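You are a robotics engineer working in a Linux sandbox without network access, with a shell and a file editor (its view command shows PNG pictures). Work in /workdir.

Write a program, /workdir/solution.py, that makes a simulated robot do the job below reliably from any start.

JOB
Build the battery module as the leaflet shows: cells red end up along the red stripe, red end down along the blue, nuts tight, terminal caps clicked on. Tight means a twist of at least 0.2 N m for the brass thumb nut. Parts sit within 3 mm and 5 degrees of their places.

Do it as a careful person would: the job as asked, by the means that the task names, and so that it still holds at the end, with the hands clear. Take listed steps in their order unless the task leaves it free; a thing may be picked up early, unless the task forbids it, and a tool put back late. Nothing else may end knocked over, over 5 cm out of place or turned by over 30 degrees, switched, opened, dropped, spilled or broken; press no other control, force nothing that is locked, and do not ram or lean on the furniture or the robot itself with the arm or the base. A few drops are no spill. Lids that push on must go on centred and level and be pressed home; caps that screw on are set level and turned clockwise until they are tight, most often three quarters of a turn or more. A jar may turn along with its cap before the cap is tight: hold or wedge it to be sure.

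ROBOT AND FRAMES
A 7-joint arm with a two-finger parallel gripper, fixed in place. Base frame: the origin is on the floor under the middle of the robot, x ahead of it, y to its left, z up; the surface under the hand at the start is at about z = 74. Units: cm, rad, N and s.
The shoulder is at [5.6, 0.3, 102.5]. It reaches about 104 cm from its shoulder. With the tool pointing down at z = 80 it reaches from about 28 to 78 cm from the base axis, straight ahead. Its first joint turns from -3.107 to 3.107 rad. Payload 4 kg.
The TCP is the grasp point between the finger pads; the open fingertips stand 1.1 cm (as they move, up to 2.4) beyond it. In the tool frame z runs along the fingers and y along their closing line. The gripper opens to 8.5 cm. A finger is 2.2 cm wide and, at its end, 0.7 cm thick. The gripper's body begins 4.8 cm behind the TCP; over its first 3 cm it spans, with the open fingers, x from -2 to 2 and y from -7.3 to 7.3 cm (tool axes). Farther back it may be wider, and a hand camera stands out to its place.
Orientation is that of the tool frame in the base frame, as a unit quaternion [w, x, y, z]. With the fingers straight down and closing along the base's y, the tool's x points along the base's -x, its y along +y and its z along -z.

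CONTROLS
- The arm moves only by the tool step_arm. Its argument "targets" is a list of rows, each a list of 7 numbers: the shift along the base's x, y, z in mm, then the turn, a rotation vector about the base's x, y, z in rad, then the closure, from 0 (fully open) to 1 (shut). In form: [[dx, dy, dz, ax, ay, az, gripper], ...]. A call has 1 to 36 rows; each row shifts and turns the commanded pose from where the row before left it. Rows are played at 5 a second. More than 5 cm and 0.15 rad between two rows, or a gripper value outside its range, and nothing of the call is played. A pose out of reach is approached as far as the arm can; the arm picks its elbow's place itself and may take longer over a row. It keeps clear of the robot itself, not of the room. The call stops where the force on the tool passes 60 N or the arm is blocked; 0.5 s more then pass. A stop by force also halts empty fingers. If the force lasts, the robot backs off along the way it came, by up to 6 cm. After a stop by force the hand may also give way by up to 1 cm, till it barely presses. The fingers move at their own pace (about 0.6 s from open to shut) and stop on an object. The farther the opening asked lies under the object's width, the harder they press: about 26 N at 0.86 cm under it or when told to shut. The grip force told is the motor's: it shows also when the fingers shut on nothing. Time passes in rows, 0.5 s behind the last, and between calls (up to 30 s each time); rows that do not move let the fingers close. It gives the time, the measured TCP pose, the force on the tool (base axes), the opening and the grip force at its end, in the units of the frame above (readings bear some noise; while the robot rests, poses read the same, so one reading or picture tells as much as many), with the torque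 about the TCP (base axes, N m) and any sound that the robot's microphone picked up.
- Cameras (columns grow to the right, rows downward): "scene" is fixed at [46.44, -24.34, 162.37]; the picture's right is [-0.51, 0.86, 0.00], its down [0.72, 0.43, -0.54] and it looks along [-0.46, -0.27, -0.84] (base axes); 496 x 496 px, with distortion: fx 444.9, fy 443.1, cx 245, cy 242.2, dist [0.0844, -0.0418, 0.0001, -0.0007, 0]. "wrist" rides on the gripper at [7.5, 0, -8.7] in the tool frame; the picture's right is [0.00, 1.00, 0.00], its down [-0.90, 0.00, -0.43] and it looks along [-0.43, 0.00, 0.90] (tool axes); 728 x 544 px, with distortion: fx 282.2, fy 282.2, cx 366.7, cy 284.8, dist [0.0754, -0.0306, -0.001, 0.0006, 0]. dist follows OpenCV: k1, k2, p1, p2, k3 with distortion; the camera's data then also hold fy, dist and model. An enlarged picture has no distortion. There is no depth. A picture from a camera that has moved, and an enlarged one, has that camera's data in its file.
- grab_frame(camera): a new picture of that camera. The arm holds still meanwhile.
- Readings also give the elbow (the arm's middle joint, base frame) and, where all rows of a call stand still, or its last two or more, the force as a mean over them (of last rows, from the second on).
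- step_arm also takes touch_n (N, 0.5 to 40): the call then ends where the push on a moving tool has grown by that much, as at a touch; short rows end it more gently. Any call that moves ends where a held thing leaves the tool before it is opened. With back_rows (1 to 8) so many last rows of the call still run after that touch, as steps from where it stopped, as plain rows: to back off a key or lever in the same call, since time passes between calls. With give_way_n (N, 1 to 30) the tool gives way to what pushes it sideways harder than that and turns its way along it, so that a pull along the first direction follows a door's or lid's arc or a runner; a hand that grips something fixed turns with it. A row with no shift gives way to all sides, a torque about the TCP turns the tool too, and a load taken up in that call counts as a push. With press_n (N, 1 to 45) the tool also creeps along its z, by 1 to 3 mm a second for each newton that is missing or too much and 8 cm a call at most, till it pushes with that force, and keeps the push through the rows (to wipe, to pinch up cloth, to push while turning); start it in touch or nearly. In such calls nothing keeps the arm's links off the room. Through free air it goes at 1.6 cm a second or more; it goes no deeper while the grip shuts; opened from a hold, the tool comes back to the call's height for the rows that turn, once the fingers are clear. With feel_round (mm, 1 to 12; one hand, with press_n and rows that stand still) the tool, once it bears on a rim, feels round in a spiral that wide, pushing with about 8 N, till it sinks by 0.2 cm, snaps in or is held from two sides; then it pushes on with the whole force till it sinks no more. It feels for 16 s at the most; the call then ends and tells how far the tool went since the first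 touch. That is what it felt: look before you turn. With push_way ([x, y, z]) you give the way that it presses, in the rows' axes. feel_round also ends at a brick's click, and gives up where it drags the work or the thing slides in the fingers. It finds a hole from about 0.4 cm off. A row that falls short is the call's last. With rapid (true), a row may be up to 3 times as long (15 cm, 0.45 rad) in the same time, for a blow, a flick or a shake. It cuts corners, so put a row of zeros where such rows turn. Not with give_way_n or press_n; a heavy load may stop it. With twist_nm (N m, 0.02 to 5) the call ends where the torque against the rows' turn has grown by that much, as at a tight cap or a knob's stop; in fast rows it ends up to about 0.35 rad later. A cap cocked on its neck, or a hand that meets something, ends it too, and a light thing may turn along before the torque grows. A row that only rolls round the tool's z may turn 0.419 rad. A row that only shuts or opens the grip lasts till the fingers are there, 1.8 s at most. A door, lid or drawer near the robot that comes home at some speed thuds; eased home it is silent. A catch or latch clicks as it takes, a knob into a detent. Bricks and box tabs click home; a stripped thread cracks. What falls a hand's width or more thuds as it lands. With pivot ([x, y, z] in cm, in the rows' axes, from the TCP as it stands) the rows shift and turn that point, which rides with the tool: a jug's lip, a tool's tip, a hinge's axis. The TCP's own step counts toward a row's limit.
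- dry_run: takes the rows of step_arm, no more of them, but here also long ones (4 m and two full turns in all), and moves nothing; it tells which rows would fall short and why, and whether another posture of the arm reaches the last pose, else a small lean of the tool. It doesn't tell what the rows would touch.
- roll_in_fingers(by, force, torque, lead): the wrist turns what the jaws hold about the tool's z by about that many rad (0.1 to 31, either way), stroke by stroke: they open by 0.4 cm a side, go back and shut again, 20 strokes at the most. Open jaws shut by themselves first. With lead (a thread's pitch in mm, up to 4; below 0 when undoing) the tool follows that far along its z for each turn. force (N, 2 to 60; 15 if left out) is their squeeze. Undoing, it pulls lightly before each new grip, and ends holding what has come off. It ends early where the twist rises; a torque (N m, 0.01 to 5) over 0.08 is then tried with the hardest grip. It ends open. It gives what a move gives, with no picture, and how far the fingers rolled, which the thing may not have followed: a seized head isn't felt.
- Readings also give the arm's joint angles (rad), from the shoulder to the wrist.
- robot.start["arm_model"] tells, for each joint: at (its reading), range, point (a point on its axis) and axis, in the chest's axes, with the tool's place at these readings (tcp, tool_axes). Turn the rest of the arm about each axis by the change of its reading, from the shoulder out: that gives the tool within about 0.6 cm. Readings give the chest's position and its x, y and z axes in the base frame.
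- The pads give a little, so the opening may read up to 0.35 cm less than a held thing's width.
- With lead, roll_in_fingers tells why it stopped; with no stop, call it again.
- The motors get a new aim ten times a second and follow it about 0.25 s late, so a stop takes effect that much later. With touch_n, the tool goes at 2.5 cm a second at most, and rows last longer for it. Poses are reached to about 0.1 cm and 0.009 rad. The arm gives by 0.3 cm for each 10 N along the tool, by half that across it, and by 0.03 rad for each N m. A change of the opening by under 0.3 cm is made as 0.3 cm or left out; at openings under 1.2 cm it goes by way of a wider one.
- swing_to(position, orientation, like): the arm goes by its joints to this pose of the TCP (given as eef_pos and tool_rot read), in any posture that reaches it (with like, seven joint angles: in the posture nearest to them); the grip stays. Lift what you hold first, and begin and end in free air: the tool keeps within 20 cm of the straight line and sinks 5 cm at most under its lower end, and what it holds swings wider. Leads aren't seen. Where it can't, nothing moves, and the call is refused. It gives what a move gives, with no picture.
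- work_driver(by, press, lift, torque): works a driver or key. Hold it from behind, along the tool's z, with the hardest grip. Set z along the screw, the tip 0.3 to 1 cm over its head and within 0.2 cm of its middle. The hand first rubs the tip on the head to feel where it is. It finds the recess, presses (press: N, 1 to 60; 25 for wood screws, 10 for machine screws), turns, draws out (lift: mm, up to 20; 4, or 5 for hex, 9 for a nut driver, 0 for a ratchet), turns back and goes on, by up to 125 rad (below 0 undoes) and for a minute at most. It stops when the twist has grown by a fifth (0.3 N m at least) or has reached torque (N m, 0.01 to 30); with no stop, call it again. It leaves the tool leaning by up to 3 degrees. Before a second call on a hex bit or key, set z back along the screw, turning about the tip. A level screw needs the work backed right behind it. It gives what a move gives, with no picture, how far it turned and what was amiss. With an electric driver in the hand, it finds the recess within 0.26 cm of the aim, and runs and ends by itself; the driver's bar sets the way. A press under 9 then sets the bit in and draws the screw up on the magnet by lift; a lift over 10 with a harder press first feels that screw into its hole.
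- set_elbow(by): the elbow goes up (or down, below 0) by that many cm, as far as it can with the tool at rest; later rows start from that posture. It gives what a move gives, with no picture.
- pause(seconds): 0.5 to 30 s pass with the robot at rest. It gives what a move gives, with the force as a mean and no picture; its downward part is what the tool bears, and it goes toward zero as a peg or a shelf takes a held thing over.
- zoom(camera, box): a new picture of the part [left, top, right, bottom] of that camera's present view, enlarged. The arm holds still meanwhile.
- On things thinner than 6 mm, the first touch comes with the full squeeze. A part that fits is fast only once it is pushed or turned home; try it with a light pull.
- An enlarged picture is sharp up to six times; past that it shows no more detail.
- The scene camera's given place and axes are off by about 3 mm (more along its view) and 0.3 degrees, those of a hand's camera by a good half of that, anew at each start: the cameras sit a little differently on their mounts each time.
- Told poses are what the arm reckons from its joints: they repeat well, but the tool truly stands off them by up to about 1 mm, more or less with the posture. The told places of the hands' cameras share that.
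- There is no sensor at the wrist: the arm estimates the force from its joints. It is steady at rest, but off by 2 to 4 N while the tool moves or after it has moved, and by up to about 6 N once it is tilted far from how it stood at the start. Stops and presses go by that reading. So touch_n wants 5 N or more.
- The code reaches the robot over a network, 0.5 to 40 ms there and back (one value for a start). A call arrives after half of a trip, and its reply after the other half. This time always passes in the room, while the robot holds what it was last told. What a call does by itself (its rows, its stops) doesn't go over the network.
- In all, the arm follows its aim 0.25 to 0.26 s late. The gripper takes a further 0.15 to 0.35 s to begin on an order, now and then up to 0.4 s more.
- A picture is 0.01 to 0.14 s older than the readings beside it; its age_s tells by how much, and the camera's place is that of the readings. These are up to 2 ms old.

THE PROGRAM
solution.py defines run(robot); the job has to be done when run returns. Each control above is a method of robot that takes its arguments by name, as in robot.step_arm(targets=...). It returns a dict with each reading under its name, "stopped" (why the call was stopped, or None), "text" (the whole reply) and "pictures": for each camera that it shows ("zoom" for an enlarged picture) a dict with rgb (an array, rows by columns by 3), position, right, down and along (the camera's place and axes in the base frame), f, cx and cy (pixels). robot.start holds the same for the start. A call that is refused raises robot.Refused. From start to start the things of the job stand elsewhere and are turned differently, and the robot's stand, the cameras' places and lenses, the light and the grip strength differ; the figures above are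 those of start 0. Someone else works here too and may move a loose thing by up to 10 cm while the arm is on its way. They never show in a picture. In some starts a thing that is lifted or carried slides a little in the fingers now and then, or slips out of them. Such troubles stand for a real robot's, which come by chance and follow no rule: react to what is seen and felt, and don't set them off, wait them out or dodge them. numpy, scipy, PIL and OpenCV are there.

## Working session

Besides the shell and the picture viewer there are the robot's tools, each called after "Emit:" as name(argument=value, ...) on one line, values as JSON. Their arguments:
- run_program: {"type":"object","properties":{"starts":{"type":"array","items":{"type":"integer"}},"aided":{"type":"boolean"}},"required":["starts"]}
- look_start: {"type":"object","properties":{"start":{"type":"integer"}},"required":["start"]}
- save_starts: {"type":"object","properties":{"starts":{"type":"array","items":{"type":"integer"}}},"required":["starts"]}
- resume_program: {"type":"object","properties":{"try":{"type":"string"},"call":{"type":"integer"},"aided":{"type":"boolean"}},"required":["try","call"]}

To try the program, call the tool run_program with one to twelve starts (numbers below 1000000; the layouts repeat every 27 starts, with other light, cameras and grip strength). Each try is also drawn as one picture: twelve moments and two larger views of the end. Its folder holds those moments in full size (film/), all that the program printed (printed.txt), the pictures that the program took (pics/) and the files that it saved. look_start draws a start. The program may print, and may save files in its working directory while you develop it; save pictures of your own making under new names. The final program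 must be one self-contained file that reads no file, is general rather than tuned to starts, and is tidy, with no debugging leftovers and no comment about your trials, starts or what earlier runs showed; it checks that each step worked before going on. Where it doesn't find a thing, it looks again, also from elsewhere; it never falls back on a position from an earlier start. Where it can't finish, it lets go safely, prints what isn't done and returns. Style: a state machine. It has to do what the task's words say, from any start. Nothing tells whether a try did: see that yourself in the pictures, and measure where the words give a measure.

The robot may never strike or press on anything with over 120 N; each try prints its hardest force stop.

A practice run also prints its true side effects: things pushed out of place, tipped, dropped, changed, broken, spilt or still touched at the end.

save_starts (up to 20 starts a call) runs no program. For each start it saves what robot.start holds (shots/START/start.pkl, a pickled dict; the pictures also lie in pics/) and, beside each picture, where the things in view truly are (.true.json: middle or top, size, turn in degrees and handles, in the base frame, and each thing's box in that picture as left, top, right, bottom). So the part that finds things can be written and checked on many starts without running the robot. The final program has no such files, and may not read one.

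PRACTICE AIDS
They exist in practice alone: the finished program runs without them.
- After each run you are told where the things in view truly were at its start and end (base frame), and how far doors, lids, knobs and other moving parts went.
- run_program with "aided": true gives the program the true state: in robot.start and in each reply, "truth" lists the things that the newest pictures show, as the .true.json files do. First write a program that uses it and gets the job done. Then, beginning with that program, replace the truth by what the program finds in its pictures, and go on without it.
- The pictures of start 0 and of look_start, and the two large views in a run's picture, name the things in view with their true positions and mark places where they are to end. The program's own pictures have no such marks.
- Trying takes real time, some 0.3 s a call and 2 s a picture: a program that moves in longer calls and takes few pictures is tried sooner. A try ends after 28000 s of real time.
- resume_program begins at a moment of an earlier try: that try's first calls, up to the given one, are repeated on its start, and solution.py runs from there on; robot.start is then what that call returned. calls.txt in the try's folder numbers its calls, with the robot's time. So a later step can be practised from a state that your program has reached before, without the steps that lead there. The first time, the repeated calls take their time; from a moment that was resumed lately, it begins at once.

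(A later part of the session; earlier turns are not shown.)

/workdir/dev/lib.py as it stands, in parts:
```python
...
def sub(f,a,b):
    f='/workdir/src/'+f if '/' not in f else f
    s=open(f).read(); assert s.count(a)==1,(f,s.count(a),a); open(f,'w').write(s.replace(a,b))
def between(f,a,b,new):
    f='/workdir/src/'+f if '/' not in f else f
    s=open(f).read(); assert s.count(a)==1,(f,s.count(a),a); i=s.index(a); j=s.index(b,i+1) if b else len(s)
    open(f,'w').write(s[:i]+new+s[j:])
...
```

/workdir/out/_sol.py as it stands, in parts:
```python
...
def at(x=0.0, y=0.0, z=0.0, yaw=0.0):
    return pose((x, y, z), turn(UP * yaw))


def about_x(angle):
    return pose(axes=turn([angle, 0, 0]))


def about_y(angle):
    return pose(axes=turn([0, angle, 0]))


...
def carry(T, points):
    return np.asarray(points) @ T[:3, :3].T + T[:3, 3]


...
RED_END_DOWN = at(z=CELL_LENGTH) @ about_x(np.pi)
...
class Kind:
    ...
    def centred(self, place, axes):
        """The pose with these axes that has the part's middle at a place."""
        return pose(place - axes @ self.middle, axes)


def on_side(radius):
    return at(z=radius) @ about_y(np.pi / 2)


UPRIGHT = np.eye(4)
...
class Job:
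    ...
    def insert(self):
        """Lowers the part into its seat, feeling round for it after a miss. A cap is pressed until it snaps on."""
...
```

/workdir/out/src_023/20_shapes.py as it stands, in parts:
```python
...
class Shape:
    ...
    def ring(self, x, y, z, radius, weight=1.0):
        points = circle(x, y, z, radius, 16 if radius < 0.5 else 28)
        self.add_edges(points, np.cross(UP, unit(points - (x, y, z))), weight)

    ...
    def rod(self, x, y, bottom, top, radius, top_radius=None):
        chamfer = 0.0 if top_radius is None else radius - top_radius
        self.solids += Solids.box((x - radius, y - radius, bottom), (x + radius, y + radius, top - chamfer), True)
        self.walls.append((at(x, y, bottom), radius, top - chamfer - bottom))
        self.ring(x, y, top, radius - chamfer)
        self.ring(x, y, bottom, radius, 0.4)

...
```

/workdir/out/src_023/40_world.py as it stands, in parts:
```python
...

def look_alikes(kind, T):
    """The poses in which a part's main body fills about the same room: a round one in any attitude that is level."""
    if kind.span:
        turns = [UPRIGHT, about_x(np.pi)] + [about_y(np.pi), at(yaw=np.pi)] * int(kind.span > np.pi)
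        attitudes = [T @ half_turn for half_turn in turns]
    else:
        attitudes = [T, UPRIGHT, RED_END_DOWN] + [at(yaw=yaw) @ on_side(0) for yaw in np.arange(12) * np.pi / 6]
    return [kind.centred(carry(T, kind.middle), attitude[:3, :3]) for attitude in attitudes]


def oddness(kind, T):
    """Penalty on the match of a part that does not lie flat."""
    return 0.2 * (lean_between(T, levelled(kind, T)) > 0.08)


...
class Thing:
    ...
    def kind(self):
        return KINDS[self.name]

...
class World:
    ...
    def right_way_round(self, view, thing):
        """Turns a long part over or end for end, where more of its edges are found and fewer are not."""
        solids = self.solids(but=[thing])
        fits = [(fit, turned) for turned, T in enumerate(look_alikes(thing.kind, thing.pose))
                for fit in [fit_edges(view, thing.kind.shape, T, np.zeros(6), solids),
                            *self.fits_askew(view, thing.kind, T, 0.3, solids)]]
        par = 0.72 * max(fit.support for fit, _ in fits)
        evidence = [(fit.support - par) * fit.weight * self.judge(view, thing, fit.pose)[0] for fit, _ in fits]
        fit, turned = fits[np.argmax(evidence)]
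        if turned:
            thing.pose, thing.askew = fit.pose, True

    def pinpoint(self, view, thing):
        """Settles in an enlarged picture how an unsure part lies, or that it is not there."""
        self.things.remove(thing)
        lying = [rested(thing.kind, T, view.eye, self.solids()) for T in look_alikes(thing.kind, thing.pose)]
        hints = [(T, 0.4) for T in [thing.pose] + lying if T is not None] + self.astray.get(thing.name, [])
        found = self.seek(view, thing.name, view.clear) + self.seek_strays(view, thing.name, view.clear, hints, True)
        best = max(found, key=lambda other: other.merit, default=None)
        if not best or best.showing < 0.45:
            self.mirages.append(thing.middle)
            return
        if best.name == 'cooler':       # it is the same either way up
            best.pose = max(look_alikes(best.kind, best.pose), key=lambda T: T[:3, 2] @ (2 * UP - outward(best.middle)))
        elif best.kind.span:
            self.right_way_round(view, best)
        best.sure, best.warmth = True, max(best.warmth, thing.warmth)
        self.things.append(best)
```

```bash
cd /workdir && cat src/20_shapes.py; cat dev/t_nut.py dev/t_pins.py
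```

```text
# ---------------------------------------------------------------- the parts

SOCKETS = [(x, y) for y in (1.8, -1.8) for x in (-3.9, -1.3, 1.3, 3.9)]
TRAY_HOLES = [(x, y) for y in (2.4, -2.4) for x in (-5.4, -1.8, 1.8, 5.4)]
CELL_LENGTH, CELL_RADIUS = 6.5, 0.9
POST_X, POST_TOP = 7.6, 10.0
RED_END_DOWN = at(z=CELL_LENGTH) @ about_x(np.pi)


def sphere_directions(count):
    index = np.arange(count) + 0.5
    z, angle = 1 - 2 * index / count, index * np.pi * (3 - np.sqrt(5))
    return np.c_[np.sqrt(1 - z * z) * np.cos(angle), np.sqrt(1 - z * z) * np.sin(angle), z]


DIRECTIONS = sphere_directions(400)


def circle(x, y, z, radius, count):
    angles = (np.arange(count) + 0.5) * 2 * np.pi / count
    return np.c_[x + radius * np.cos(angles), y + radius * np.sin(angles), np.full(count, z)]


def lattice(xs, ys, zs):
    return np.stack(np.meshgrid(xs, ys, zs), -1).reshape(-1, 3).astype(float)


def border(length, width, z, pitch, corner=0.0):
    """Points along the sides of a rectangle, and the sides' directions."""
    xs, ys = (np.linspace(corner - size / 2, size / 2 - corner, max(3, int(size / pitch)))
              for size in (length, width))
    long_sides, ends = lattice(xs, (-width / 2, width / 2), z), lattice((-length / 2, length / 2), ys, z)
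    ways = [(1, 0, 0)] * len(long_sides) + [(0, 1, 0)] * len(ends)
    return np.vstack([long_sides, ends]), np.array(ways, float)


class Shape:
    """What a part looks like: solids, edges, round walls and patches of colour."""

    def __init__(self):
        self.solids = Solids()
        self.edges = np.zeros((0, 7))        # point, direction, weight
        self.walls = []                      # pose, radius and length of each cylinder
        self.patches = []                    # colour, points, whether they lie beside the part

    def add_edges(self, points, ways, weight):
        self.edges = np.vstack([self.edges, np.c_[points, ways, np.full(len(points), weight)]])

    def ring(self, x, y, z, radius, weight=1.0):
        points = circle(x, y, z, radius, 16 if radius < 0.5 else 28)
        self.add_edges(points, np.cross(UP, unit(points - (x, y, z))), weight)

    def hole(self, x, y, top, radius, weight=1.0):
        for z in (top, 0.0):
            self.ring(x, y, z, radius, weight)

    def outline(self, length, width, z, corner, y=0.0, weight=1.0):
        points, ways = border(length, width, z, 0.4, corner)
        self.add_edges(points + (0, y, 0), ways, weight)

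    def slab(self, length, width, bottom, top, corner):
        self.solids += Solids.box((-length / 2, -width / 2, bottom), (length / 2, width / 2, top))
        self.outline(length, width, top, corner)
        self.outline(length, width, bottom, corner, weight=0.4)

    def rod(self, x, y, bottom, top, radius, top_radius=None):
        chamfer = 0.0 if top_radius is None else radius - top_radius
        self.solids += Solids.box((x - radius, y - radius, bottom), (x + radius, y + radius, top - chamfer), True)
        self.walls.append((at(x, y, bottom), radius, top - chamfer - bottom))
        self.ring(x, y, top, radius - chamfer)
        self.ring(x, y, bottom, radius, 0.4)

    def paint(self, colour, *points):
        self.patches.append((colour, np.vstack(points), False))

    def surround(self, *points, colour='ground'):
        self.patches.append((colour, np.vstack(points), True))

    def include(self, other, T):
        """Adds another part's solids and edges."""
        self.solids += other.solids.moved(T)
        self.edges = np.vstack([self.edges, np.c_[carry(T, other.edges[:, :3]),
                                                  other.edges[:, 3:6] @ T[:3, :3].T, other.edges[:, 6]]])
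        self.walls += [(T @ place, radius, length) for place, radius, length in other.walls]

    def edges_from(self, eye):
        """The fixed edges and the outlines of the round walls, as seen from eye."""
        edges = [self.edges]
        for T, radius, length in self.walls:
            x, y, _ = carry(inverse(T), eye)
            if np.hypot(x, y) > 1.3 * radius:
                heights = np.linspace(0.12, 0.88, max(3, int(length / 0.22))) * length
                for side in (1, -1):
                    angle = np.arctan2(y, x) + side * np.arccos(radius / np.hypot(x, y))
                    points = carry(T, lattice(radius * np.cos(angle), radius * np.sin(angle), heights))
                    edges.append(np.c_[points, np.tile([*T[:3, 2], 1.0], (len(points), 1))])
        return np.vstack(edges)

    def skin(self):
        return self.solids.skin(0.6)

    def faces(self):
        """The outward directions of the larger faces of the hull: the sides that the part can lie on."""
        hull = ConvexHull(np.vstack(self.solids.hulls()))
        a, b, c = hull.points[hull.simplices.T]
        normals = hull.equations[:, :3]
        areas = (normals @ normals.T > 0.999) @ np.linalg.norm(np.cross(b - a, c - a), axis=1)
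        return normals[areas > 0.1 * areas.max()]

    def spots(self):
        return np.vstack([points for _, points, _ in self.patches])

    def mirrors(self):
        """Which spots are of polished metal, and the surface's normal at those."""
        shiny = np.concatenate([[colour in ('metal', 'bar')] * len(points) for colour, points, _ in self.patches])
        ahead, behind = (self.solids.gap(self.spots[:, None] + step * np.eye(3)) for step in (0.2, -0.2))
        return shiny, unit(ahead - behind)

    def sight(self):
        """For each of DIRECTIONS, which spots show their colour."""
        columns = []
        for _, points, beside in self.patches:
            starts, rays = np.tile(points, (len(DIRECTIONS), 1)), np.repeat(DIRECTIONS * 60, len(points), 0)
            if beside:
                hidden = self.solids.crossed(starts - rays, starts + rays, 0.2)
            else:
                hidden = self.solids.crossed(starts + rays / 120, starts + rays, 0.15)
            columns.append(~hidden.reshape(len(DIRECTIONS), -1))
        return np.hstack(columns)


def away_from(points, holes, radius):
    return points[np.all(np.linalg.norm(points[:, None, :2] - np.array(holes), axis=2) > radius, axis=1)]


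def spread(half, count):
    return np.linspace(-half, half, count)


def base_shape():
    shape = Shape()
    shape.slab(19.6, 10.0, 0, 1.2, 1.0)
    shape.slab(11.6, 6.2, 1.2, 3.6, 0.6)
    for x, y in SOCKETS:
        shape.ring(x, y, 3.47, 0.93, 0.6)
    for side in (1, -1):
        shape.outline(11.6, 1.4, 1.2, 0.15, y=4.0 * side)
        shape.rod(2.6 * side, 0, 3.6, 4.5, 0.29, 0.2)
        shape.rod(POST_X * side, 0, 1.2, 7.0, 0.6)
        shape.rod(POST_X * side, 0, 7.0, POST_TOP, 0.3, 0.2)
    shape.paint('dark', lattice(spread(5.3, 7), (-2.6, -1.0, 1.0, 2.6), 3.6), lattice((-5.3, 5.3), (-3.1, 3.1), 1.9))
    shape.paint('metal', lattice((-9.1, -6.6, 6.6, 9.1), (-4.3, -2.2, 2.2, 4.3), 1.2))
    stripe = lattice((-5.2, -4.4, -3.6, 3.6, 4.4, 5.2), (3.75, 4.3), 1.2)
    shape.paint('blue', stripe)
    shape.paint('red', stripe * (1, -1, 1))
    shape.surround(border(21.0, 11.4, (0.1, 1.2), 2.5)[0])
    return shape


def cooler_shape():
    shape = Shape()
    shape.slab(10.4, 1.3, 0, 2.6, 0.3)
    shape.solids += Solids.box((-5.0, -0.8, 0.1), (5.0, 0.8, 2.5))
    for side in (1, -1):
        shape.hole(2.6 * side, 0, 2.6, 0.42, 2.0)
        shape.ring(2.6 * side, 0, 2.48, 0.3, 0.5)
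        for z in (0.1, 2.5):
            points = lattice(spread(4.7, 24), 0.8 * side, z)
            shape.add_edges(points, np.tile((1.0, 0, 0), (len(points), 1)), 0.5)
    corners = lattice((-5.17, 5.17), (-0.62, 0.62), 1.3 + spread(1.1, 8))
    shape.add_edges(corners, np.tile(UP, (len(corners), 1)), 0.5)
    shape.paint('metal', lattice((-4.8, -3.8, -1.4, 0, 1.4, 3.8, 4.8), (-0.3, 0.3), (0, 2.6)),
                lattice((-5.2, 5.2), (-0.3, 0.3), (0.5, 1.3, 2.1)))
    shape.paint('metal or blue', lattice(spread(4.4, 6), (-0.8, 0.8), (0.7, 1.9)))
    shape.surround(border(11.4, 2.6, (0.1, 2.6), 1.3)[0])
    return shape


def cell_shape():
    shape = Shape()
    shape.rod(0, 0, 0, CELL_LENGTH, CELL_RADIUS)
    shape.edges[:, 6] = 1.0
    shape.ring(0, 0, CELL_LENGTH, 0.66)
    shape.ring(0, 0, CELL_LENGTH, 0.405, 0.5)
    shape.ring(0, 0, 0, 0.736)
    shape.paint('green', *(circle(0, 0, z, CELL_RADIUS, 8) for z in (0.5, 1.4, 2.6, 3.8)))
    shape.paint('not red', circle(0, 0, 0, 0.8, 8))
    shape.paint('red', circle(0, 0, 6.0, CELL_RADIUS, 10), circle(0, 0, CELL_LENGTH, 0.78, 10))
    shape.paint('not cell', circle(0, 0, 0, 0.35, 6), circle(0, 0, CELL_LENGTH, 0.3, 6))
    shape.surround(*(circle(0, 0, z, 1.35, 10) for z in (0, 3.25, CELL_LENGTH)), colour='not cell')
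    return shape


def frame_shape():
    shape = Shape()
    shape.slab(17.6, 6.0, 0, 0.9, 0.7)
    shape.rod(0, 0, 0.9, 3.2, 0.85, 0.75)
    for x, y in SOCKETS:
        shape.hole(x, y, 0.9, 0.95)
    for side in (1, -1):
        shape.hole(POST_X * side, 0, 0.9, 0.32, 2.0)
    faces = lattice(spread(8.2, 12), (-2.5, -0.4, 0.4, 2.5), (0, 0.9))
    shape.paint('orange', away_from(away_from(faces, SOCKETS, 1.25), [(-POST_X, 0), (POST_X, 0)], 0.65))
    shape.surround(border(18.8, 7.2, (0, 0.9), 2.0)[0])
    return shape


def bar_shape():
    shape = Shape()
    shape.slab(11.6, 1.55, 0, 0.3, 0.4)
    shape.rod(2.6, 0, 0.3, 1.6, 0.6, 0.52)
    shape.rod(2.6, 0, 1.6, 2.6, 0.3, 0.2)
    for side in (1, -1):
        shape.hole(5.2 * side, 0, 0.3, 0.235, 2.0)
    shape.paint('bar', away_from(lattice(spread(5.4, 12), (-0.45, 0.45), (0, 0.3)), [(2.6, 0)], 0.8),
                lattice(spread(5.2, 10), (-0.62, 0.62), 0.15))
    shape.paint('not table', circle(2.6, 0, 0.9, 0.5, 8), circle(2.6, 0, 1.3, 0.5, 8), circle(2.6, 0, 2.1, 0.2, 8))
    shape.surround(border(12.5, 2.45, 0.15, 1.0)[0])
    return shape


def clamp_shape():
    shape = Shape()
    shape.slab(17.6, 5.4, 0, 0.8, 0.7)
    shape.hole(0, 0, 0.8, 0.955)
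    for side in (1, -1):
        shape.hole(2.6 * side, -1.8 * side, 0.8, 0.645)
        shape.hole(POST_X * side, 0, 0.8, 0.31, 2.0)
    holes = [(0, 0), (2.6, -1.8), (-2.6, 1.8), (POST_X, 0), (-POST_X, 0)]
    shape.paint('yellow', away_from(lattice(spread(8.2, 10), (-2.2, 0, 2.2), (0, 0.8)), holes, 1.2))
    shape.surround(border(18.8, 6.6, (0, 0.8), 2.0)[0])
    return shape


def nut_shape():
    shape = Shape()
    shape.rod(0, 0, 0.48, 1.4, 1.275, 1.205)
    shape.rod(0, 0, 0, 0.48, 0.69)
    shape.solids += Solids.box((-0.9, -0.9, 0.48), (0.9, 0.9, 1.4), True)
    shape.ring(0, 0, 1.315, 1.275, 0.4)
    shape.hole(0, 0, 1.4, 0.347, 2.0)
    shape.paint('yellow', *(circle(0, 0, z, r, 10) for z, r in ((1.4, 0.9), (0.9, 1.29), (0, 0.6))))
    shape.surround(circle(0, 0, 0.2, 1.75, 14), circle(0, 0, 1.4, 1.75, 14))
    return shape


def cap_shape(colour):
    shape = Shape()
    shape.rod(0, 0, 0, 1.5, 0.75, 0.6)
    shape.solids += Solids.box((-0.6, -0.6, 1.35), (0.6, 0.6, 1.5), True)
    shape.ring(0, 0, 1.35, 0.75, 0.7)
    shape.ring(0, 0, 0, 0.33, 1.5)
    shape.paint(colour, circle(0, 0, 1.5, 0.4, 8), circle(0, 0, 0.5, 0.75, 10), circle(0, 0, 1.0, 0.75, 10),
                circle(0, 0, 0, 0.55, 8))
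    shape.surround(circle(0, 0, 0, 1.2, 12), circle(0, 0, 1.4, 1.2, 12))
    return shape


def tray_shape():
    shape = Shape()
    shape.slab(14.8, 8.8, 0, 2.4, 0.6)
    for x, y in TRAY_HOLES:
        shape.ring(x, y, 2.4, 0.97, 0.5)
    top = lattice((-6.9, -3.6, 0, 3.6, 6.9), (-3.9, -1.3, 0, 1.3, 3.9), 2.4)
    shape.paint('metal or cell', top)
    shape.paint('metal', top)
    shape.surround(border(16.0, 10.0, (0, 2.4), 2.0)[0], colour='ground or cell')
    return shape


def rack_shape():
    shape = Shape()
    shape.solids += Solids.box((-6.2, -0.6, 0), (6.2, 0.6, 0.8))
    for side in (1, -1):
        rail = Shape()
        rail.slab(0.95, 16.8, 0, 1.2, 0.2)
        shape.include(rail, at(6.2 * side))
    shape.paint('blue', lattice((-6.2, 6.2), spread(7.8, 11), 1.2))
    shape.paint('blue', lattice(spread(4.8, 7), 0, 0.8))
    shape.surround(lattice((-7.5, -4.9, 4.9, 7.5), (-7.5, -5, -2.5, 2.5, 5, 7.5), 0.6),
                   lattice((-6.2, 6.2), (-9.2, 9.2), 0.6), lattice((-3, 0, 3), (-1.5, 1.5), 0.4), colour='table')
    return shape


def leaflet_shape():
    """The stand with the leaflet. Its origin is the middle of the front foot; it leans toward +y."""
    face = Shape()
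    face.solids += Solids.box((-21.2, 0, -0.4), (21.2, 29.7, 0))
    face.outline(42.4, 29.7, 0, 0.5, y=14.85)
    lean = about_x(1.1)
    shape = Shape()
    shape.include(face, lean)
    shape.solids += Solids.box((-21.2, 6.0, 0), (21.2, 19.0, 11.0))
    shape.paint('not table', carry(lean, lattice(spread(20.0, 11), (0.9, 5.0, 12.0), 0)))
    shape.paint('paper', carry(lean, lattice(spread(20.0, 14), (0.6, 2.0), 0)))
    shape.surround(lattice(spread(20.0, 14), -1.0, 0))
    shape.surround(lattice((-22.6, 22.6), (0, 0.7, 1.5), 0))
    return shape


@dataclass(frozen=True)
class Kind:
    shape: Shape
    count: int
    seed: tuple             # colour by which it is sought, and the heights at which that shows
    rests: tuple            # the poses in which it can stand or lie on the table
    span: float             # turn about the vertical after which it looks the same
    radius: float

    @property
    def pitch(self):
        """Spacing of the places at which it is sought."""
        return float(np.clip(0.1 * self.radius, 0.4, 1.2))

    @property
    def middle(self):
        return self.shape.solids.poses[0, :3, 3]

    def centred(self, place, axes):
        """The pose with these axes that has the part's middle at a place."""
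        return pose(place - axes @ self.middle, axes)


def on_side(radius):
    return at(z=radius) @ about_y(np.pi / 2)


UPRIGHT = np.eye(4)
KINDS = {
    'leaflet': Kind(leaflet_shape(), 1, ('paper', (0.0,)), (UPRIGHT,), 2 * np.pi, 22.0),
    'base': Kind(base_shape(), 1, ('dark', (3.6,)), (UPRIGHT,), 2 * np.pi, 11.0),
    'frame': Kind(frame_shape(), 1, ('orange', (1.5,)), (at(z=0.6),), np.pi, 9.3),
    'clamp': Kind(clamp_shape(), 1, ('yellow', (2.0,)), (at(z=1.2),), np.pi, 9.2),
    'tray': Kind(tray_shape(), 1, ('metal or cell', (2.4,)), (UPRIGHT,), np.pi, 8.6),
    'cell': Kind(cell_shape(), 8, ('cell', (0.9, 3.5, 6.5)), (UPRIGHT, RED_END_DOWN, on_side(0.9)), 0.0, 0.9),
    'cooler': Kind(cooler_shape(), 1, ('metal', (2.6,)), (UPRIGHT,), np.pi, 5.3),
    'bar': Kind(bar_shape(), 2, ('bar', (0.3,)), (UPRIGHT,), 2 * np.pi, 5.9),
    'nut': Kind(nut_shape(), 2, ('yellow', (1.4,)), (UPRIGHT,), 0.0, 1.3),
    'red cap': Kind(cap_shape('red'), 1, ('red', (1.3,)), (UPRIGHT,), 0.0, 0.75),
    'black cap': Kind(cap_shape('dark'), 1, ('dark', (1.3,)), (UPRIGHT,), 0.0, 0.75),
    'rack': Kind(rack_shape(), 1, ('blue', (0.8,)), (UPRIGHT,), np.pi, 10.5),
}

# The colour by which a part is sought when it has gone astray, then the patches that look like it.
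HUES = {
    'cooler': ('metal or blue', 'metal', 'blue', 'bar'),
    'cell': ('green',),
    'frame': ('orange', 'bar'),
    'bar': ('bar', 'metal', 'orange'),
    'clamp': ('yellow',),
    'nut': ('brass',),
    'red cap': ('red',),
    'black cap': ('dark',),
}
import sys; sys.path.insert(0,'/workdir/dev')
from lib import *; import replay as R
S=load(); ims=[]
for a in sys.argv[1:]:
    r,n=a.split(':'); run='/workdir/runs/'+r
    v,w,s=R.view(S,run,int(n)); th=[t for t in w.things if t.name=='nut' and not t.sure][0]; w.things.remove(th)
    solids=w.solids(); known=w.telling(v,th)
    for lab,T in (('up',S.UPRIGHT),('down',S.RED_END_DOWN)):
        T=S.rested(th.kind,th.kind.centred(th.middle,T[:3,:3]),v.eye,solids)
        t=S.Thing('nut',T,askew=True,sure=False); t.pose=w.measure(v,t,0.4,solids).pose; f=w.measure(v,t,0.3,solids,False); ok=w.accept(v,t,f,known)
        print(a,lab,t.middle.round(2),t.pose[:3,2].round(2),'sup %.2f w %.0f merit %.2f col %.2f'%(f.support,f.weight,t.merit,w.judge(v,t,t.pose,known)[0]),ok)
        im=overlay(S,v,[('',t.kind.shape,t.pose)]); c=v.project(t.middle).astype(int); ims.append(cv2.resize(im[c[1]-90:c[1]+90,c[0]-90:c[0]+90],(450,450),interpolation=cv2.INTER_CUBIC))
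cv2.imwrite('/workdir/out/m.png',np.vstack([np.hstack(ims[i:i+2]) for i in range(0,len(ims),2)])[...,::-1])
"""t_pins.py OUT run:n:name ... : pinpoint again on logged close-ups (parallel)"""
import sys; sys.path.insert(0,'/workdir/dev')
from lib import *; import replay as R
from multiprocessing import Pool
S=load()
def one(a):
    r,n,name=a.split(':'); name=name.replace('_',' '); run='/workdir/runs/'+(r if '_' in r else '019_start'+r)
    v,w,s=R.view(S,run,int(n)); th=[t for t in w.things if t.name==name and not t.sure][0]; t0=time.process_time(); old=list(w.things); w.pinpoint(v,th)
    new=[t for t in w.things if t not in old]
    txt=f'{a} {time.process_time()-t0:.0f}s '+(' '.join(f'{t.middle.round(1)} z{t.pose[:3,2].round(2)} x{t.pose[:3,0].round(2)} askew {t.askew} m {t.merit:.2f} sup {t.showing:.2f}' for t in new) or 'MIRAGE')
    im=overlay(S,v,[('',t.kind.shape,t.pose) for t in new]); 
    c=v.project(new[0].middle if new else th.middle); h=int(np.clip(1.5*v.focal*max(th.kind.radius if name!='cell' else 3.3,1.3)/S.distance(v.eye,th.middle),110,min(v.height,v.width)//2)); x,y=int(np.clip(c[0],h,v.width-h)),int(np.clip(c[1],h,v.height-h))
    im=cv2.resize(im[y-h:y+h,x-h:x+h],(290,290),interpolation=cv2.INTER_AREA); cv2.putText(im,a,(3,13),0,.45,(255,255,0),1,cv2.LINE_AA)
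    return txt,im
o=Pool(2).map(one,sys.argv[1:],1); ims=[x[1] for x in o]
for t,_ in o: print(t)
while len(ims)%5: ims.append(ims[0]*0)
cv2.imwrite('/workdir/out/m.png',np.vstack([np.hstack(ims[i:i+5]) for i in range(0,len(ims),5)])[...,::-1])
```

```bash
cd /workdir && cat > /tmp/e1.py <<'EOF'
import sys; sys.path.insert(0,'/workdir/dev')
from lib import *
sub('20_shapes.py',"""    shape.rod(0, 0, 0, 0.48, 0.69)
""","""    shape.rod(0, 0, 0, 0.48, 0.75)
    shape.ring(0, 0, 0, 0.72)
    shape.ring(0, 0, 0.48, 1.205, 0.6)
""")
EOF
python /tmp/e1.py; python dev/t_nut.py 023_start85:361 023_start85:380 023_start85:435 023_start85:454; grep -n "def fit_edges" -A75 src/30_vision.py
```

```text
023_start85:361 up [ 35.31 -42.96  74.8 ] [0.03 0.07 1.  ] sup 0.79 w 75 merit 2.12 col 1.03 True
023_start85:361 down [ 35.32 -42.94  74.47] [-0. -0. -1.] sup 0.80 w 127 merit 2.12 col 1.03 True
023_start85:380 up [ 34.89 -34.97  74.9 ] [-0.01 -0.01  1.  ] sup 0.53 w 83 merit 1.67 col 0.84 True
023_start85:380 down [ 34.76 -35.06  74.48] [ 0.01  0.01 -1.  ] sup 0.67 w 133 merit 1.75 col 0.77 True
023_start85:435 up [ 36.35 -59.5   84.73] [ 0.   -0.01  1.  ] sup 0.76 w 71 merit 2.08 col 1.03 True
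023_start85:435 down [ 36.05 -59.77  83.32] [-0.    0.32 -0.95] sup 0.22 w 131 merit 0.00 col 0.88 False
023_start85:454 up [ 25.1  -40.15  74.93] [-0.01 -0.    1.  ] sup 0.86 w 83 merit 2.10 col 0.95 True
023_start85:454 down [ 25.08 -40.15  74.5 ] [ 0.  0. -1.] sup 0.33 w 132 merit 1.50 col 0.87 False
333:def fit_edges(view, shape, start, sigma, blockers=Solids(), pivot=None, axes=np.eye(3)):
334-    """Fits a shape's edges to the picture. sigma tells how uncertain the start is in each delta."""
335-    sigma = np.maximum(sigma, 1e-4)
336-    pivot = carry(start, shape.edges[:, :3].mean(0)) if pivot is None else pivot
337-    delta = np.zeros(6)
338-    for reach in (None, 7.0, 4.0, 3.0):
339-        T = nudged(start, delta, pivot, axes)[0]
340-        edges, share = edges_in_sight(view, shape, T, blockers)
341-        if len(edges) < 12:
342-            return Fit(start)
343-        points, weights = carry(T, edges[:, :3]), edges[:, 6]
344-        pixels = view.project(points)
345-        normals = unit(view.project(points + 0.01 * edges[:, 3:6] @ T[:3, :3].T) - pixels)[:, ::-1] * (-1, 1)
346-        probes = nudged(start, delta + 1e-3 * np.eye(6), pivot, axes)
347-        slopes = np.column_stack([((view.project(carry(probe, edges[:, :3])) - pixels) * normals).sum(1) * 1e3
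348-                                  for probe in probes])
349-        if reach is None:
350-            reach = 2.5 * np.percentile(np.linalg.norm(slopes * sigma, axis=1), 80)
351-            if reach > 3:
352-                delta = best_jump(*edge_profiles(view, pixels, normals, min(reach + 2, 150)), slopes, weights, sigma)
353-            continue
354-        peaks, merit = edge_peaks(*edge_profiles(view, pixels, normals, reach))
355-        step = np.zeros(6)
356-        for width in np.linspace(reach / 2.5, reach / 4, 4):
357-            belief = merit * np.exp(-0.5 * ((peaks - (slopes @ step)[:, None]) / width) ** 2)
358-            total = belief.sum(1)
359-            aim, trust = (belief * peaks).sum(1) / (total + 1e-9), weights * total / (total + 0.15)
360-            weighted = slopes * (trust * min(1.0, 40 / weights.sum()) / 0.2)[:, None]
361-            step = np.linalg.solve(weighted.T @ slopes + np.diag(sigma ** -2.0), weighted.T @ aim - delta / sigma ** 2)
362-        delta = delta + step
363-    near = (merit * (np.abs(peaks - (slopes @ step)[:, None]) < 1.3)).max(1)
364-    return Fit(nudged(start, delta, pivot, axes)[0], float(near @ weights / weights.sum()), share, weights.sum(),
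365-               (edges[:, :3], pixels + aim[:, None] * normals, normals, trust))
366-
367-
368-def calibrate(views, fits):
369-    """The wrist camera's offset from its told place, and the pose of the standing thing that all views show.
370-
371-    The arm stands a little off its reckoning in each view, which is solved for as well.
372-    """
373-    start = at(*fits[0].pose[:2, 3], TABLE, yaw_of(fits[0].pose))
374-    sigma = np.array([(0.2, 0.2, 0.35, 0.003, 0.003, 0.003), (5, 5, 0.02, 0.002, 0.002, 1),
375-                      *[(0.04, 0.04, 0.04, 0.001, 0.001, 0.0015)] * len(views)])
376-
377-    def unpack(x):
378-        camera, thing, *arm = x.reshape(sigma.shape) * sigma
379-        return pose(camera[:3], turn(camera[3:])), nudged(start, [thing, *(thing + arm)], start[:3, 3], np.eye(3))
380-
381-    def misfit(x):
382-        correction, (_, *seen) = unpack(x)
383-        errors = [x]
384-        for view, fit, T in zip(views, fits, seen):
385-            points, pixels, normals, trust = fit.matches
386-            view.pose = view.told @ correction
387-            errors.append(((view.project(carry(T, points)) - pixels) * normals).sum(1) * np.sqrt(trust) * 0.6)
388-        return np.concatenate(errors)
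389-
390-    correction, (T, *_) = unpack(least_squares(misfit, np.zeros(sigma.size)).x)
391-    return correction, T
```

View /workdir/out/m.png

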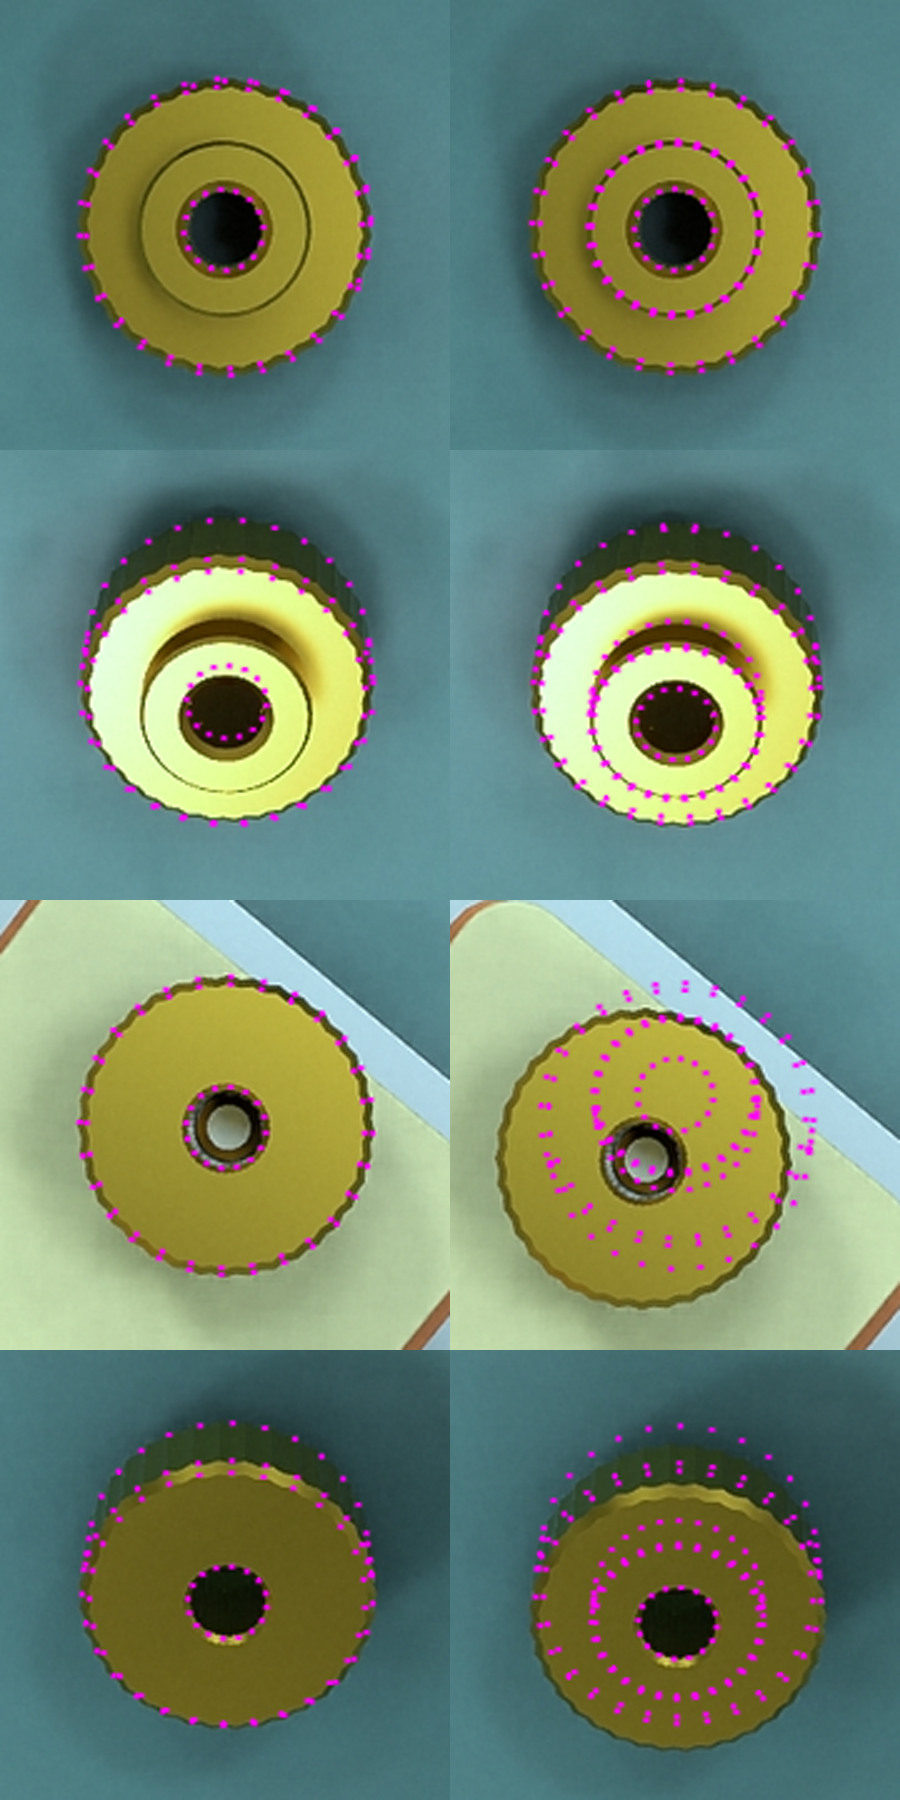

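```bash
cd /workdir && cat > /tmp/e2.py <<'EOF'
import sys; sys.path.insert(0,'/workdir/dev')
from lib import *
between('40_world.py','def look_alikes(kind, T):','def oddness','''def reversals(kind, T):
    """The pose itself, then the part turned over or end for end in its place."""
    turns = [UPRIGHT, about_x(np.pi)] + [about_y(np.pi), at(yaw=np.pi)] * int(kind.span > np.pi)
    return [kind.centred(carry(T, kind.middle), (T @ half_turn)[:3, :3]) for half_turn in turns]


def look_alikes(kind, T):
    """The poses in which a part's main body fills about the same room: a round one in any attitude that is level."""
    if kind.span:
        return reversals(kind, T)
    attitudes = [T, UPRIGHT, RED_END_DOWN] + [at(yaw=yaw) @ on_side(0) for yaw in np.arange(12) * np.pi / 6]
    return [kind.centred(carry(T, kind.middle), attitude[:3, :3]) for attitude in attitudes]


''')
sub('40_world.py','"""Turns a long part over or end for end, where','"""Turns a part over or end for end, where')
sub('40_world.py','enumerate(look_alikes(thing.kind, thing.pose))','enumerate(reversals(thing.kind, thing.pose))')
sub('40_world.py','max(look_alikes(best.kind, best.pose), key','max(reversals(best.kind, best.pose), key')
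sub('40_world.py',"        elif best.kind.span:\n","        elif best.name != 'cell':\n")
EOF
python /tmp/e2.py; cat dev/replay.py dev/tail.py; ls runs | tr '\n' ' '; nproc
```

```text
import pickle,json,glob,numpy as np
from PIL import Image
def states(run):
    f=open(f'{run}/state.pkl','rb'); out={}
    while True:
        try: s=pickle.load(f)
        except EOFError: return out
        out[s['n']]=s
def pics(run):
    """call number (as in the log) -> picture file stem"""
    st=sorted(states(run)); fs=sorted((f for f in glob.glob(f'{run}/pics/*.json') if not f.split('/')[-1].startswith('000')),key=lambda f:int(f.split('/')[-1].split('_')[0]))
    fs=fs[-len(st):] if len(fs)>=len(st) else fs
    return {n:f[:-5] for n,f in zip(st,fs)}
def view(S,run,n,_c={},ground=True):
    if run not in _c: _c[run]=(states(run),pics(run))
    st,ps=_c[run]; s=st[n]; p=json.load(open(ps[n]+'.json')); p['rgb']=np.array(Image.open(ps[n]+'.png').convert('RGB'))
    v=S.View(p,s['corr'],S.hand_in_sight(s['w']).moved(s['tool']),s.get('balance',S.NEUTRAL))
    w=S.World(); w.astray={k:[h if isinstance(h,tuple) else (h,.4) for h in v] for k,v in s.get('astray',{}).items()}; w.things=[S.Thing(a,T,wa,m,sh,0,*f) for (a,T,m,wa,sh),f in zip(s['things'],s.get('flags',[(False,True)]*99))]; w.mounted=[S.Thing(a,T) for a,T in s['mounted']]
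    if ground:
        key=(run,'g')
        if key not in _c:
            g=S.Ground()
            for m in sorted(st)[:8]:
                vv,ww,_=view(S,run,m,ground=False)
                if vv.focal<400: g.update(vv,ww.solids())
            _c[key]=g
        import copy; w.ground=copy.deepcopy(_c[key])
        prev=[m for m in st if m<n][-1:]
        for m in prev:
            vv,ww,_=view(S,run,m,ground=False)
            if vv.focal<400: w.ground.update(vv,sum((t.solids for t in ww.things if t.sure),S.Solids()))
    if s['held']: w.held=S.Thing(s['held'],s['tool']@s['in_hand'])
    return v,w,s
def job(S,snap):
    s=pickle.load(open(snap,'rb')); j=S.Job.__new__(S.Job); j.world=w=S.World(); j.arm=type('A',(),dict(pose=S.pose(axes=S.pointing_down(0)))); j.planner=S.Planner(w,j.arm)
    w.things=[S.Thing(**t) for t in s['things']]; w.mounted=[S.Thing(**t) for t in s['mounted']]; w.astray=s.get('astray',{})
    j.ready=True; j.steps=[x for x in S.leaflet_steps(w.one('base').pose) if x.label in s['left']]
    g=w.ground; un=lambda k: np.unpackbits(s[k])[:g.bare.size].reshape(g.bare.shape)>0
    if 'top' in s:
        g.bare=un('bare'); top=un('top'); g.inland=g.depths(top); g.beyond=g.depths(~top&(np.linalg.norm(g.grid[...,:2]-S.SHOULDER[:2],axis=2)>S.OWN_SPACE))
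    else:
        run=snap.rsplit('/',1)[0]
        for n in sorted(states(run))[:3]: g.update(view(S,run,n)[0],w.solids())
    return j


# ======== development logging (not part of the final program)
import pickle as _pk, time as _time, traceback as _tb, builtins as _bi
_LOG = open('log.txt', 'w'); _J = [None]
np.set_printoptions(precision=3, suppress=True, linewidth=200)
def _log(*a):
    j = _J[0]
    _bi.print(f"[{j.robot._n} {j.arm.reading['time_s']:.0f}s]" if j else '', *a, file=_LOG, flush=True)
def print(*a):
    _log('PRINT', *a); _bi.print(f"[{_J[0].robot._n}]", *[str(x)[:150] for x in a])
_NAME = {id(k.shape): n for n, k in KINDS.items()}
_fit_edges = fit_edges; _QUIET = [0]
def _draw(view, items):
    im = np.ascontiguousarray(view.rgb.astype(np.uint8))
    for label, shape, T, bl in items:
        e, _ = edges_in_sight(view, shape, T, bl)
        uv = view.project(carry(T, e[:, :3]))
        for u, v in uv: cv2.circle(im, (int(round(u*16)), int(round(v*16))), 9, (255, 0, 255), -1, cv2.LINE_AA, 4)
        if len(uv) and label: cv2.putText(im, label, (int(uv[:, 0].min()), int(uv[:, 1].min())-2), 0, 0.35, (255, 255, 0), 1, cv2.LINE_AA)
    cv2.imwrite(f'v{view.n:04d}.jpg', im[..., ::-1], [1, 88])
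def fit_edges(view, shape, start, sigma, blockers=Solids(), **k):
    f = _fit_edges(view, shape, start, sigma, blockers, **k)
    if not _QUIET[0]:
        ax = k.get('axes', np.eye(3)); piv = k.get('pivot', start[:3, 3]); D = f.pose @ inverse(start)
        _log('   fit', view.n, _NAME.get(id(shape), 'module'), f'sup {f.support:.2f} sh {f.share:.2f} d', (carry(D, piv)-piv) @ ax, 'r', turn_vector(D[:3, :3]) @ ax, 'at', f.pose[:3, 3])
        view.items.append(('', shape, f.pose, blockers)); _draw(view, view.items)
    return f
def _wrap_eye(name):
    g = getattr(Eye, name)
    def w(self, *a):
        v = g(self, *a); v.n = self.robot._n; v.items = []
        j = _J[0]
        _pk.dump(dict(n=v.n, tool=self.arm.pose, w=self.arm.opening, corr=self.correction, in_hand=j.in_hand, astray=dict(j.world.astray), balance=self.balance, flags=[(t.askew, t.sure) for t in j.world.things], held=j.world.held and j.world.held.name,
                      things=[(t.name, t.pose, t.merit, t.warmth, t.sharpness) for t in j.world.things], mounted=[(t.name, t.pose) for t in j.world.mounted]), _STATE); _STATE.flush()
        return v
    setattr(Eye, name, w)
_STATE = open('state.pkl', 'wb')
_wrap_eye('wide'); _wrap_eye('close_up')
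_update = World.update
def _upd(self, view):
    before = {id(t): (t.name, t.middle) for t in self.things}; t0 = _time.process_time()
    _QUIET[0] += 1
    try: _update(self, view)
    finally: _QUIET[0] -= 1
    now = [(t.name, t.middle) for t in self.things]
    odd = [f"{t.name}{t.middle.round(1)}{'A' * t.askew}{'?' * (not t.sure)}z{t.pose[:3, 2].round(2)}m{t.merit:.2f}" for t in self.things if t.askew or not t.sure]
    gone = [f'{n}{p[:2].round(1)}' for n, p in before.values() if not any(m == n and distance(p, q) < 1 for m, q in now)]
    new = [f'{n}{p[:2].round(1)}' for n, p in now if not any(m == n and distance(p, q) < 1 for m, q in before.values())]
    _log('   update', view.n, f'{_time.process_time()-t0:.1f}s', 'gone', gone, 'new', new, 'missing', {n: self.missing(n) for n in KINDS if self.missing(n)}, *odd)
    view.items += [(t.name + ('v' if t.pose[2, 2] < -.7 else '' if t.pose[2, 2] > .7 else '-'), self.shape_of(t), t.pose, self.solids(but=[t])) for t in self.things]; _draw(view, view.items)
World.update = _upd
_pinpoint = World.pinpoint
def _pin(self, view, thing):
    old = list(self.things); t0 = _time.process_time(); _QUIET[0] += 1
    try: _pinpoint(self, view, thing)
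    finally: _QUIET[0] -= 1
    new = [t for t in self.things if t not in old]
    _log('   pinpoint', view.n, f'{_time.process_time()-t0:.1f}s', thing.name, [f"{t.middle.round(2)} askew {t.askew} z{t.pose[:3, 2].round(2)} x{t.pose[:3, 0].round(2)} merit {t.merit:.2f} sup {t.showing:.2f}" for t in new] or 'MIRAGE')
    _draw(view, [(t.name, t.kind.shape, t.pose, self.solids(but=[t])) for t in new])
World.pinpoint = _pin
# injected drops: DROPS = {label prefix: probability}
_RNG = [None]; _DONE = set()
_travel = Job.travel
def _trav(self, goal):
    held = self.world.held
    if held and DROPS and self.plan.mounts and self.step.label not in _DONE:
        _DONE.add(self.step.label)
        if _RNG[0].random() < max([p for k, p in DROPS.items() if self.step.label.startswith(k)] + [0]):
            poses = self.planner.way(self.arm.aim, goal, self.arm.opening, self.load())
            k = int(_RNG[0].integers(1, len(poses) + 1)); self.arm.play(poses[:k]); _log('INJECT drop', held.name, 'at', self.arm.pose[:3, 3], k, len(poses))
            self.arm.ask_opening(self.plan.grip.width + 1.5); self.arm.play((poses + poses[-1:] * 3)[k:k + 3])
            self.arm.reading = dict(self.arm.reading, text='the held thing left the tool'); raise Setback('injected drop')
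    return _travel(self, goal)
Job.travel = _trav
class _Spy:
    def __init__(s, r): s.__dict__['r'] = r
    def __getattr__(s, k):
        a = getattr(s.r, k)
        if k not in ('step_arm', 'roll_in_fingers', 'swing_to', 'pause', 'set_elbow'): return a
        def f(**kw):
            l = a(**kw); rows = kw.get('targets'); o = {x: y for x, y in kw.items() if x not in ('targets', 'position', 'orientation', 'like')}
            snd = [x for x in l['text'].split('\n') if any(w in x.lower() for w in ('sound', 'click', 'thud', 'hear', 'crack'))]
            _log(' ', k if not rows else f'{len(rows)}r {np.sum(rows, 0)[:3]/10}', o or '', 'p', l['eef_pos'], 'F', l['ft_force'], 'w', l['grip_width'], 'j37', round(l['joint angles'][2], 1), round(l['joint angles'][6], 1), (l['stopped'] or '')[:110], snd or '', {x: y for x, y in l.items() if 'roll' in x or 'strokes' in x} or '', l['text'][-300:] if 'feel_round' in kw else '')
            return l
        return f
def _wrap_state(name):
    g = getattr(Job, name)
    def w(self):
        _log('STATE', name, self.steps[0].label if self.steps else '')
        if name in ('take', 'set_down'): g_ = self.plan.grip; _log('   plan', self.plan.thing.name, 'mounts' if self.plan.mounts else f'to {self.plan.goal[:3, 3].round(1)} side {g_.side.round(2)}', f'cost {self.plan.cost:.2f} w {g_.width} open {g_.opening:.1f} z', g_.tool[:3, 2].round(2), 'way', g_.way.round(2), 'c', g_.centre.round(2))
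        if name in ('release', 'screw'): _log('   left %.2f' % self.height_left(), 'in hand', self.in_hand[:3, 3], self.in_hand[:3, 2])
        if name in SNAP and self.steps and self.ready: _pk.dump(_snapshot(self, name), open(f'snap{self.robot._n:04d}.pkl', 'wb'))
        try: return g(self)
        except (Setback, self.robot.Refused): raise
        except Exception: _log(_tb.format_exc()); _bi.print('BUG', _tb.format_exc()[-500:]); raise
    w.__name__ = name; setattr(Job, name, w)
SNAP = ('choose',)
def _snapshot(j, name):
    T = lambda t: dict(t.__dict__)
    return dict(state=name, n=j.robot._n, things=[T(t) for t in j.world.things], mounted=[T(t) for t in j.world.mounted], astray=j.world.astray, bare=np.packbits(j.world.ground.bare), top=np.packbits(j.world.ground.inland > 0), balance=j.eye.balance,
                corr=j.eye.correction, mount=j.eye.mount, lens={k: v for k, v in j.eye.lens.items() if k != 'rgb'}, bearing=j.bearing, left=[s.label for s in j.steps], row=[s.place[0] for s in j.steps if s.name == 'cell'], closure=j.arm.closure)
for _n in STATES: _wrap_state(_n)
def run(robot):
    if RESUME:
        s = _pk.loads(RESUME); j = Job.__new__(Job); j.robot = _Spy(robot); j.arm = Arm(j.robot); j.arm.closure = s['closure']
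        if 'eef_pos' not in robot.start: j.arm.reading = robot.pause(seconds=0.5)
        j.eye = Eye.__new__(Eye); j.eye.__dict__.update(robot=j.robot, arm=j.arm, lens=dict(s['lens'], rgb=np.zeros((544, 728, 3))), mount=s['mount'], correction=s['corr'], balance=s.get('balance', NEUTRAL))
        j.world = w = World(); j.planner = Planner(w, j.arm); w.astray = s.get('astray', {}); w.ground.bare = np.unpackbits(s['bare'])[:w.ground.bare.size].reshape(w.ground.bare.shape) > 0
        w.things = [Thing(**t) for t in s['things']]; w.mounted = [Thing(**t) for t in s['mounted']]
        j.bearing = s['bearing']; j.reset(); j.ready = True; j.steps = [x for x in leaflet_steps(w.one('base').pose) if x.label in s['left']]
        j.survey = getattr(j, s['state']); _J[0] = j; j.look()
    else: j = Job(_Spy(robot))
    _J[0] = j; _RNG[0] = np.random.default_rng(int(abs(robot.start['eef_pos'][0] * 1000 + robot.start['eef_pos'][1] * 77)) + SEED + int(np.asarray(robot.start['pictures']['scene']['rgb']).sum() if not RESUME else 0))
    try: j.run()
    except Exception: _log(_tb.format_exc()); _bi.print(_tb.format_exc()[-900:])
    _log('END')
002_start0 004_start12 005_start12 006_start12 007_start12 007_start39 008_start0 008_start10 008_start2 008_start3 008_start7 008_start9 009_start0 009_start7 009_start9 010_start0 010_start7 010_start9 011_start3 011_start7 011_start9 012_start0 012_start10 012_start2 012_start3 012_start7 012_start9 013_start1 013_start11 013_start12 013_start13 013_start27 013_start29 013_start30 013_start34 013_start4 013_start5 013_start6 013_start8 017_start12 017_start13 017_start29 017_start34 018_start13 019_start13 019_start34 019_start54 019_start55 019_start56 019_start57 019_start58 019_start59 019_start60 019_start62 019_start63 019_start64 020_start59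 021_start59 022_start59 023_start81 023_start82 023_start83 023_start84 023_start85 023_start86 023_start87 023_start88 023_start89 023_start91 023_start92 023_start93 024_start89 025_start89 026_start89 2
```

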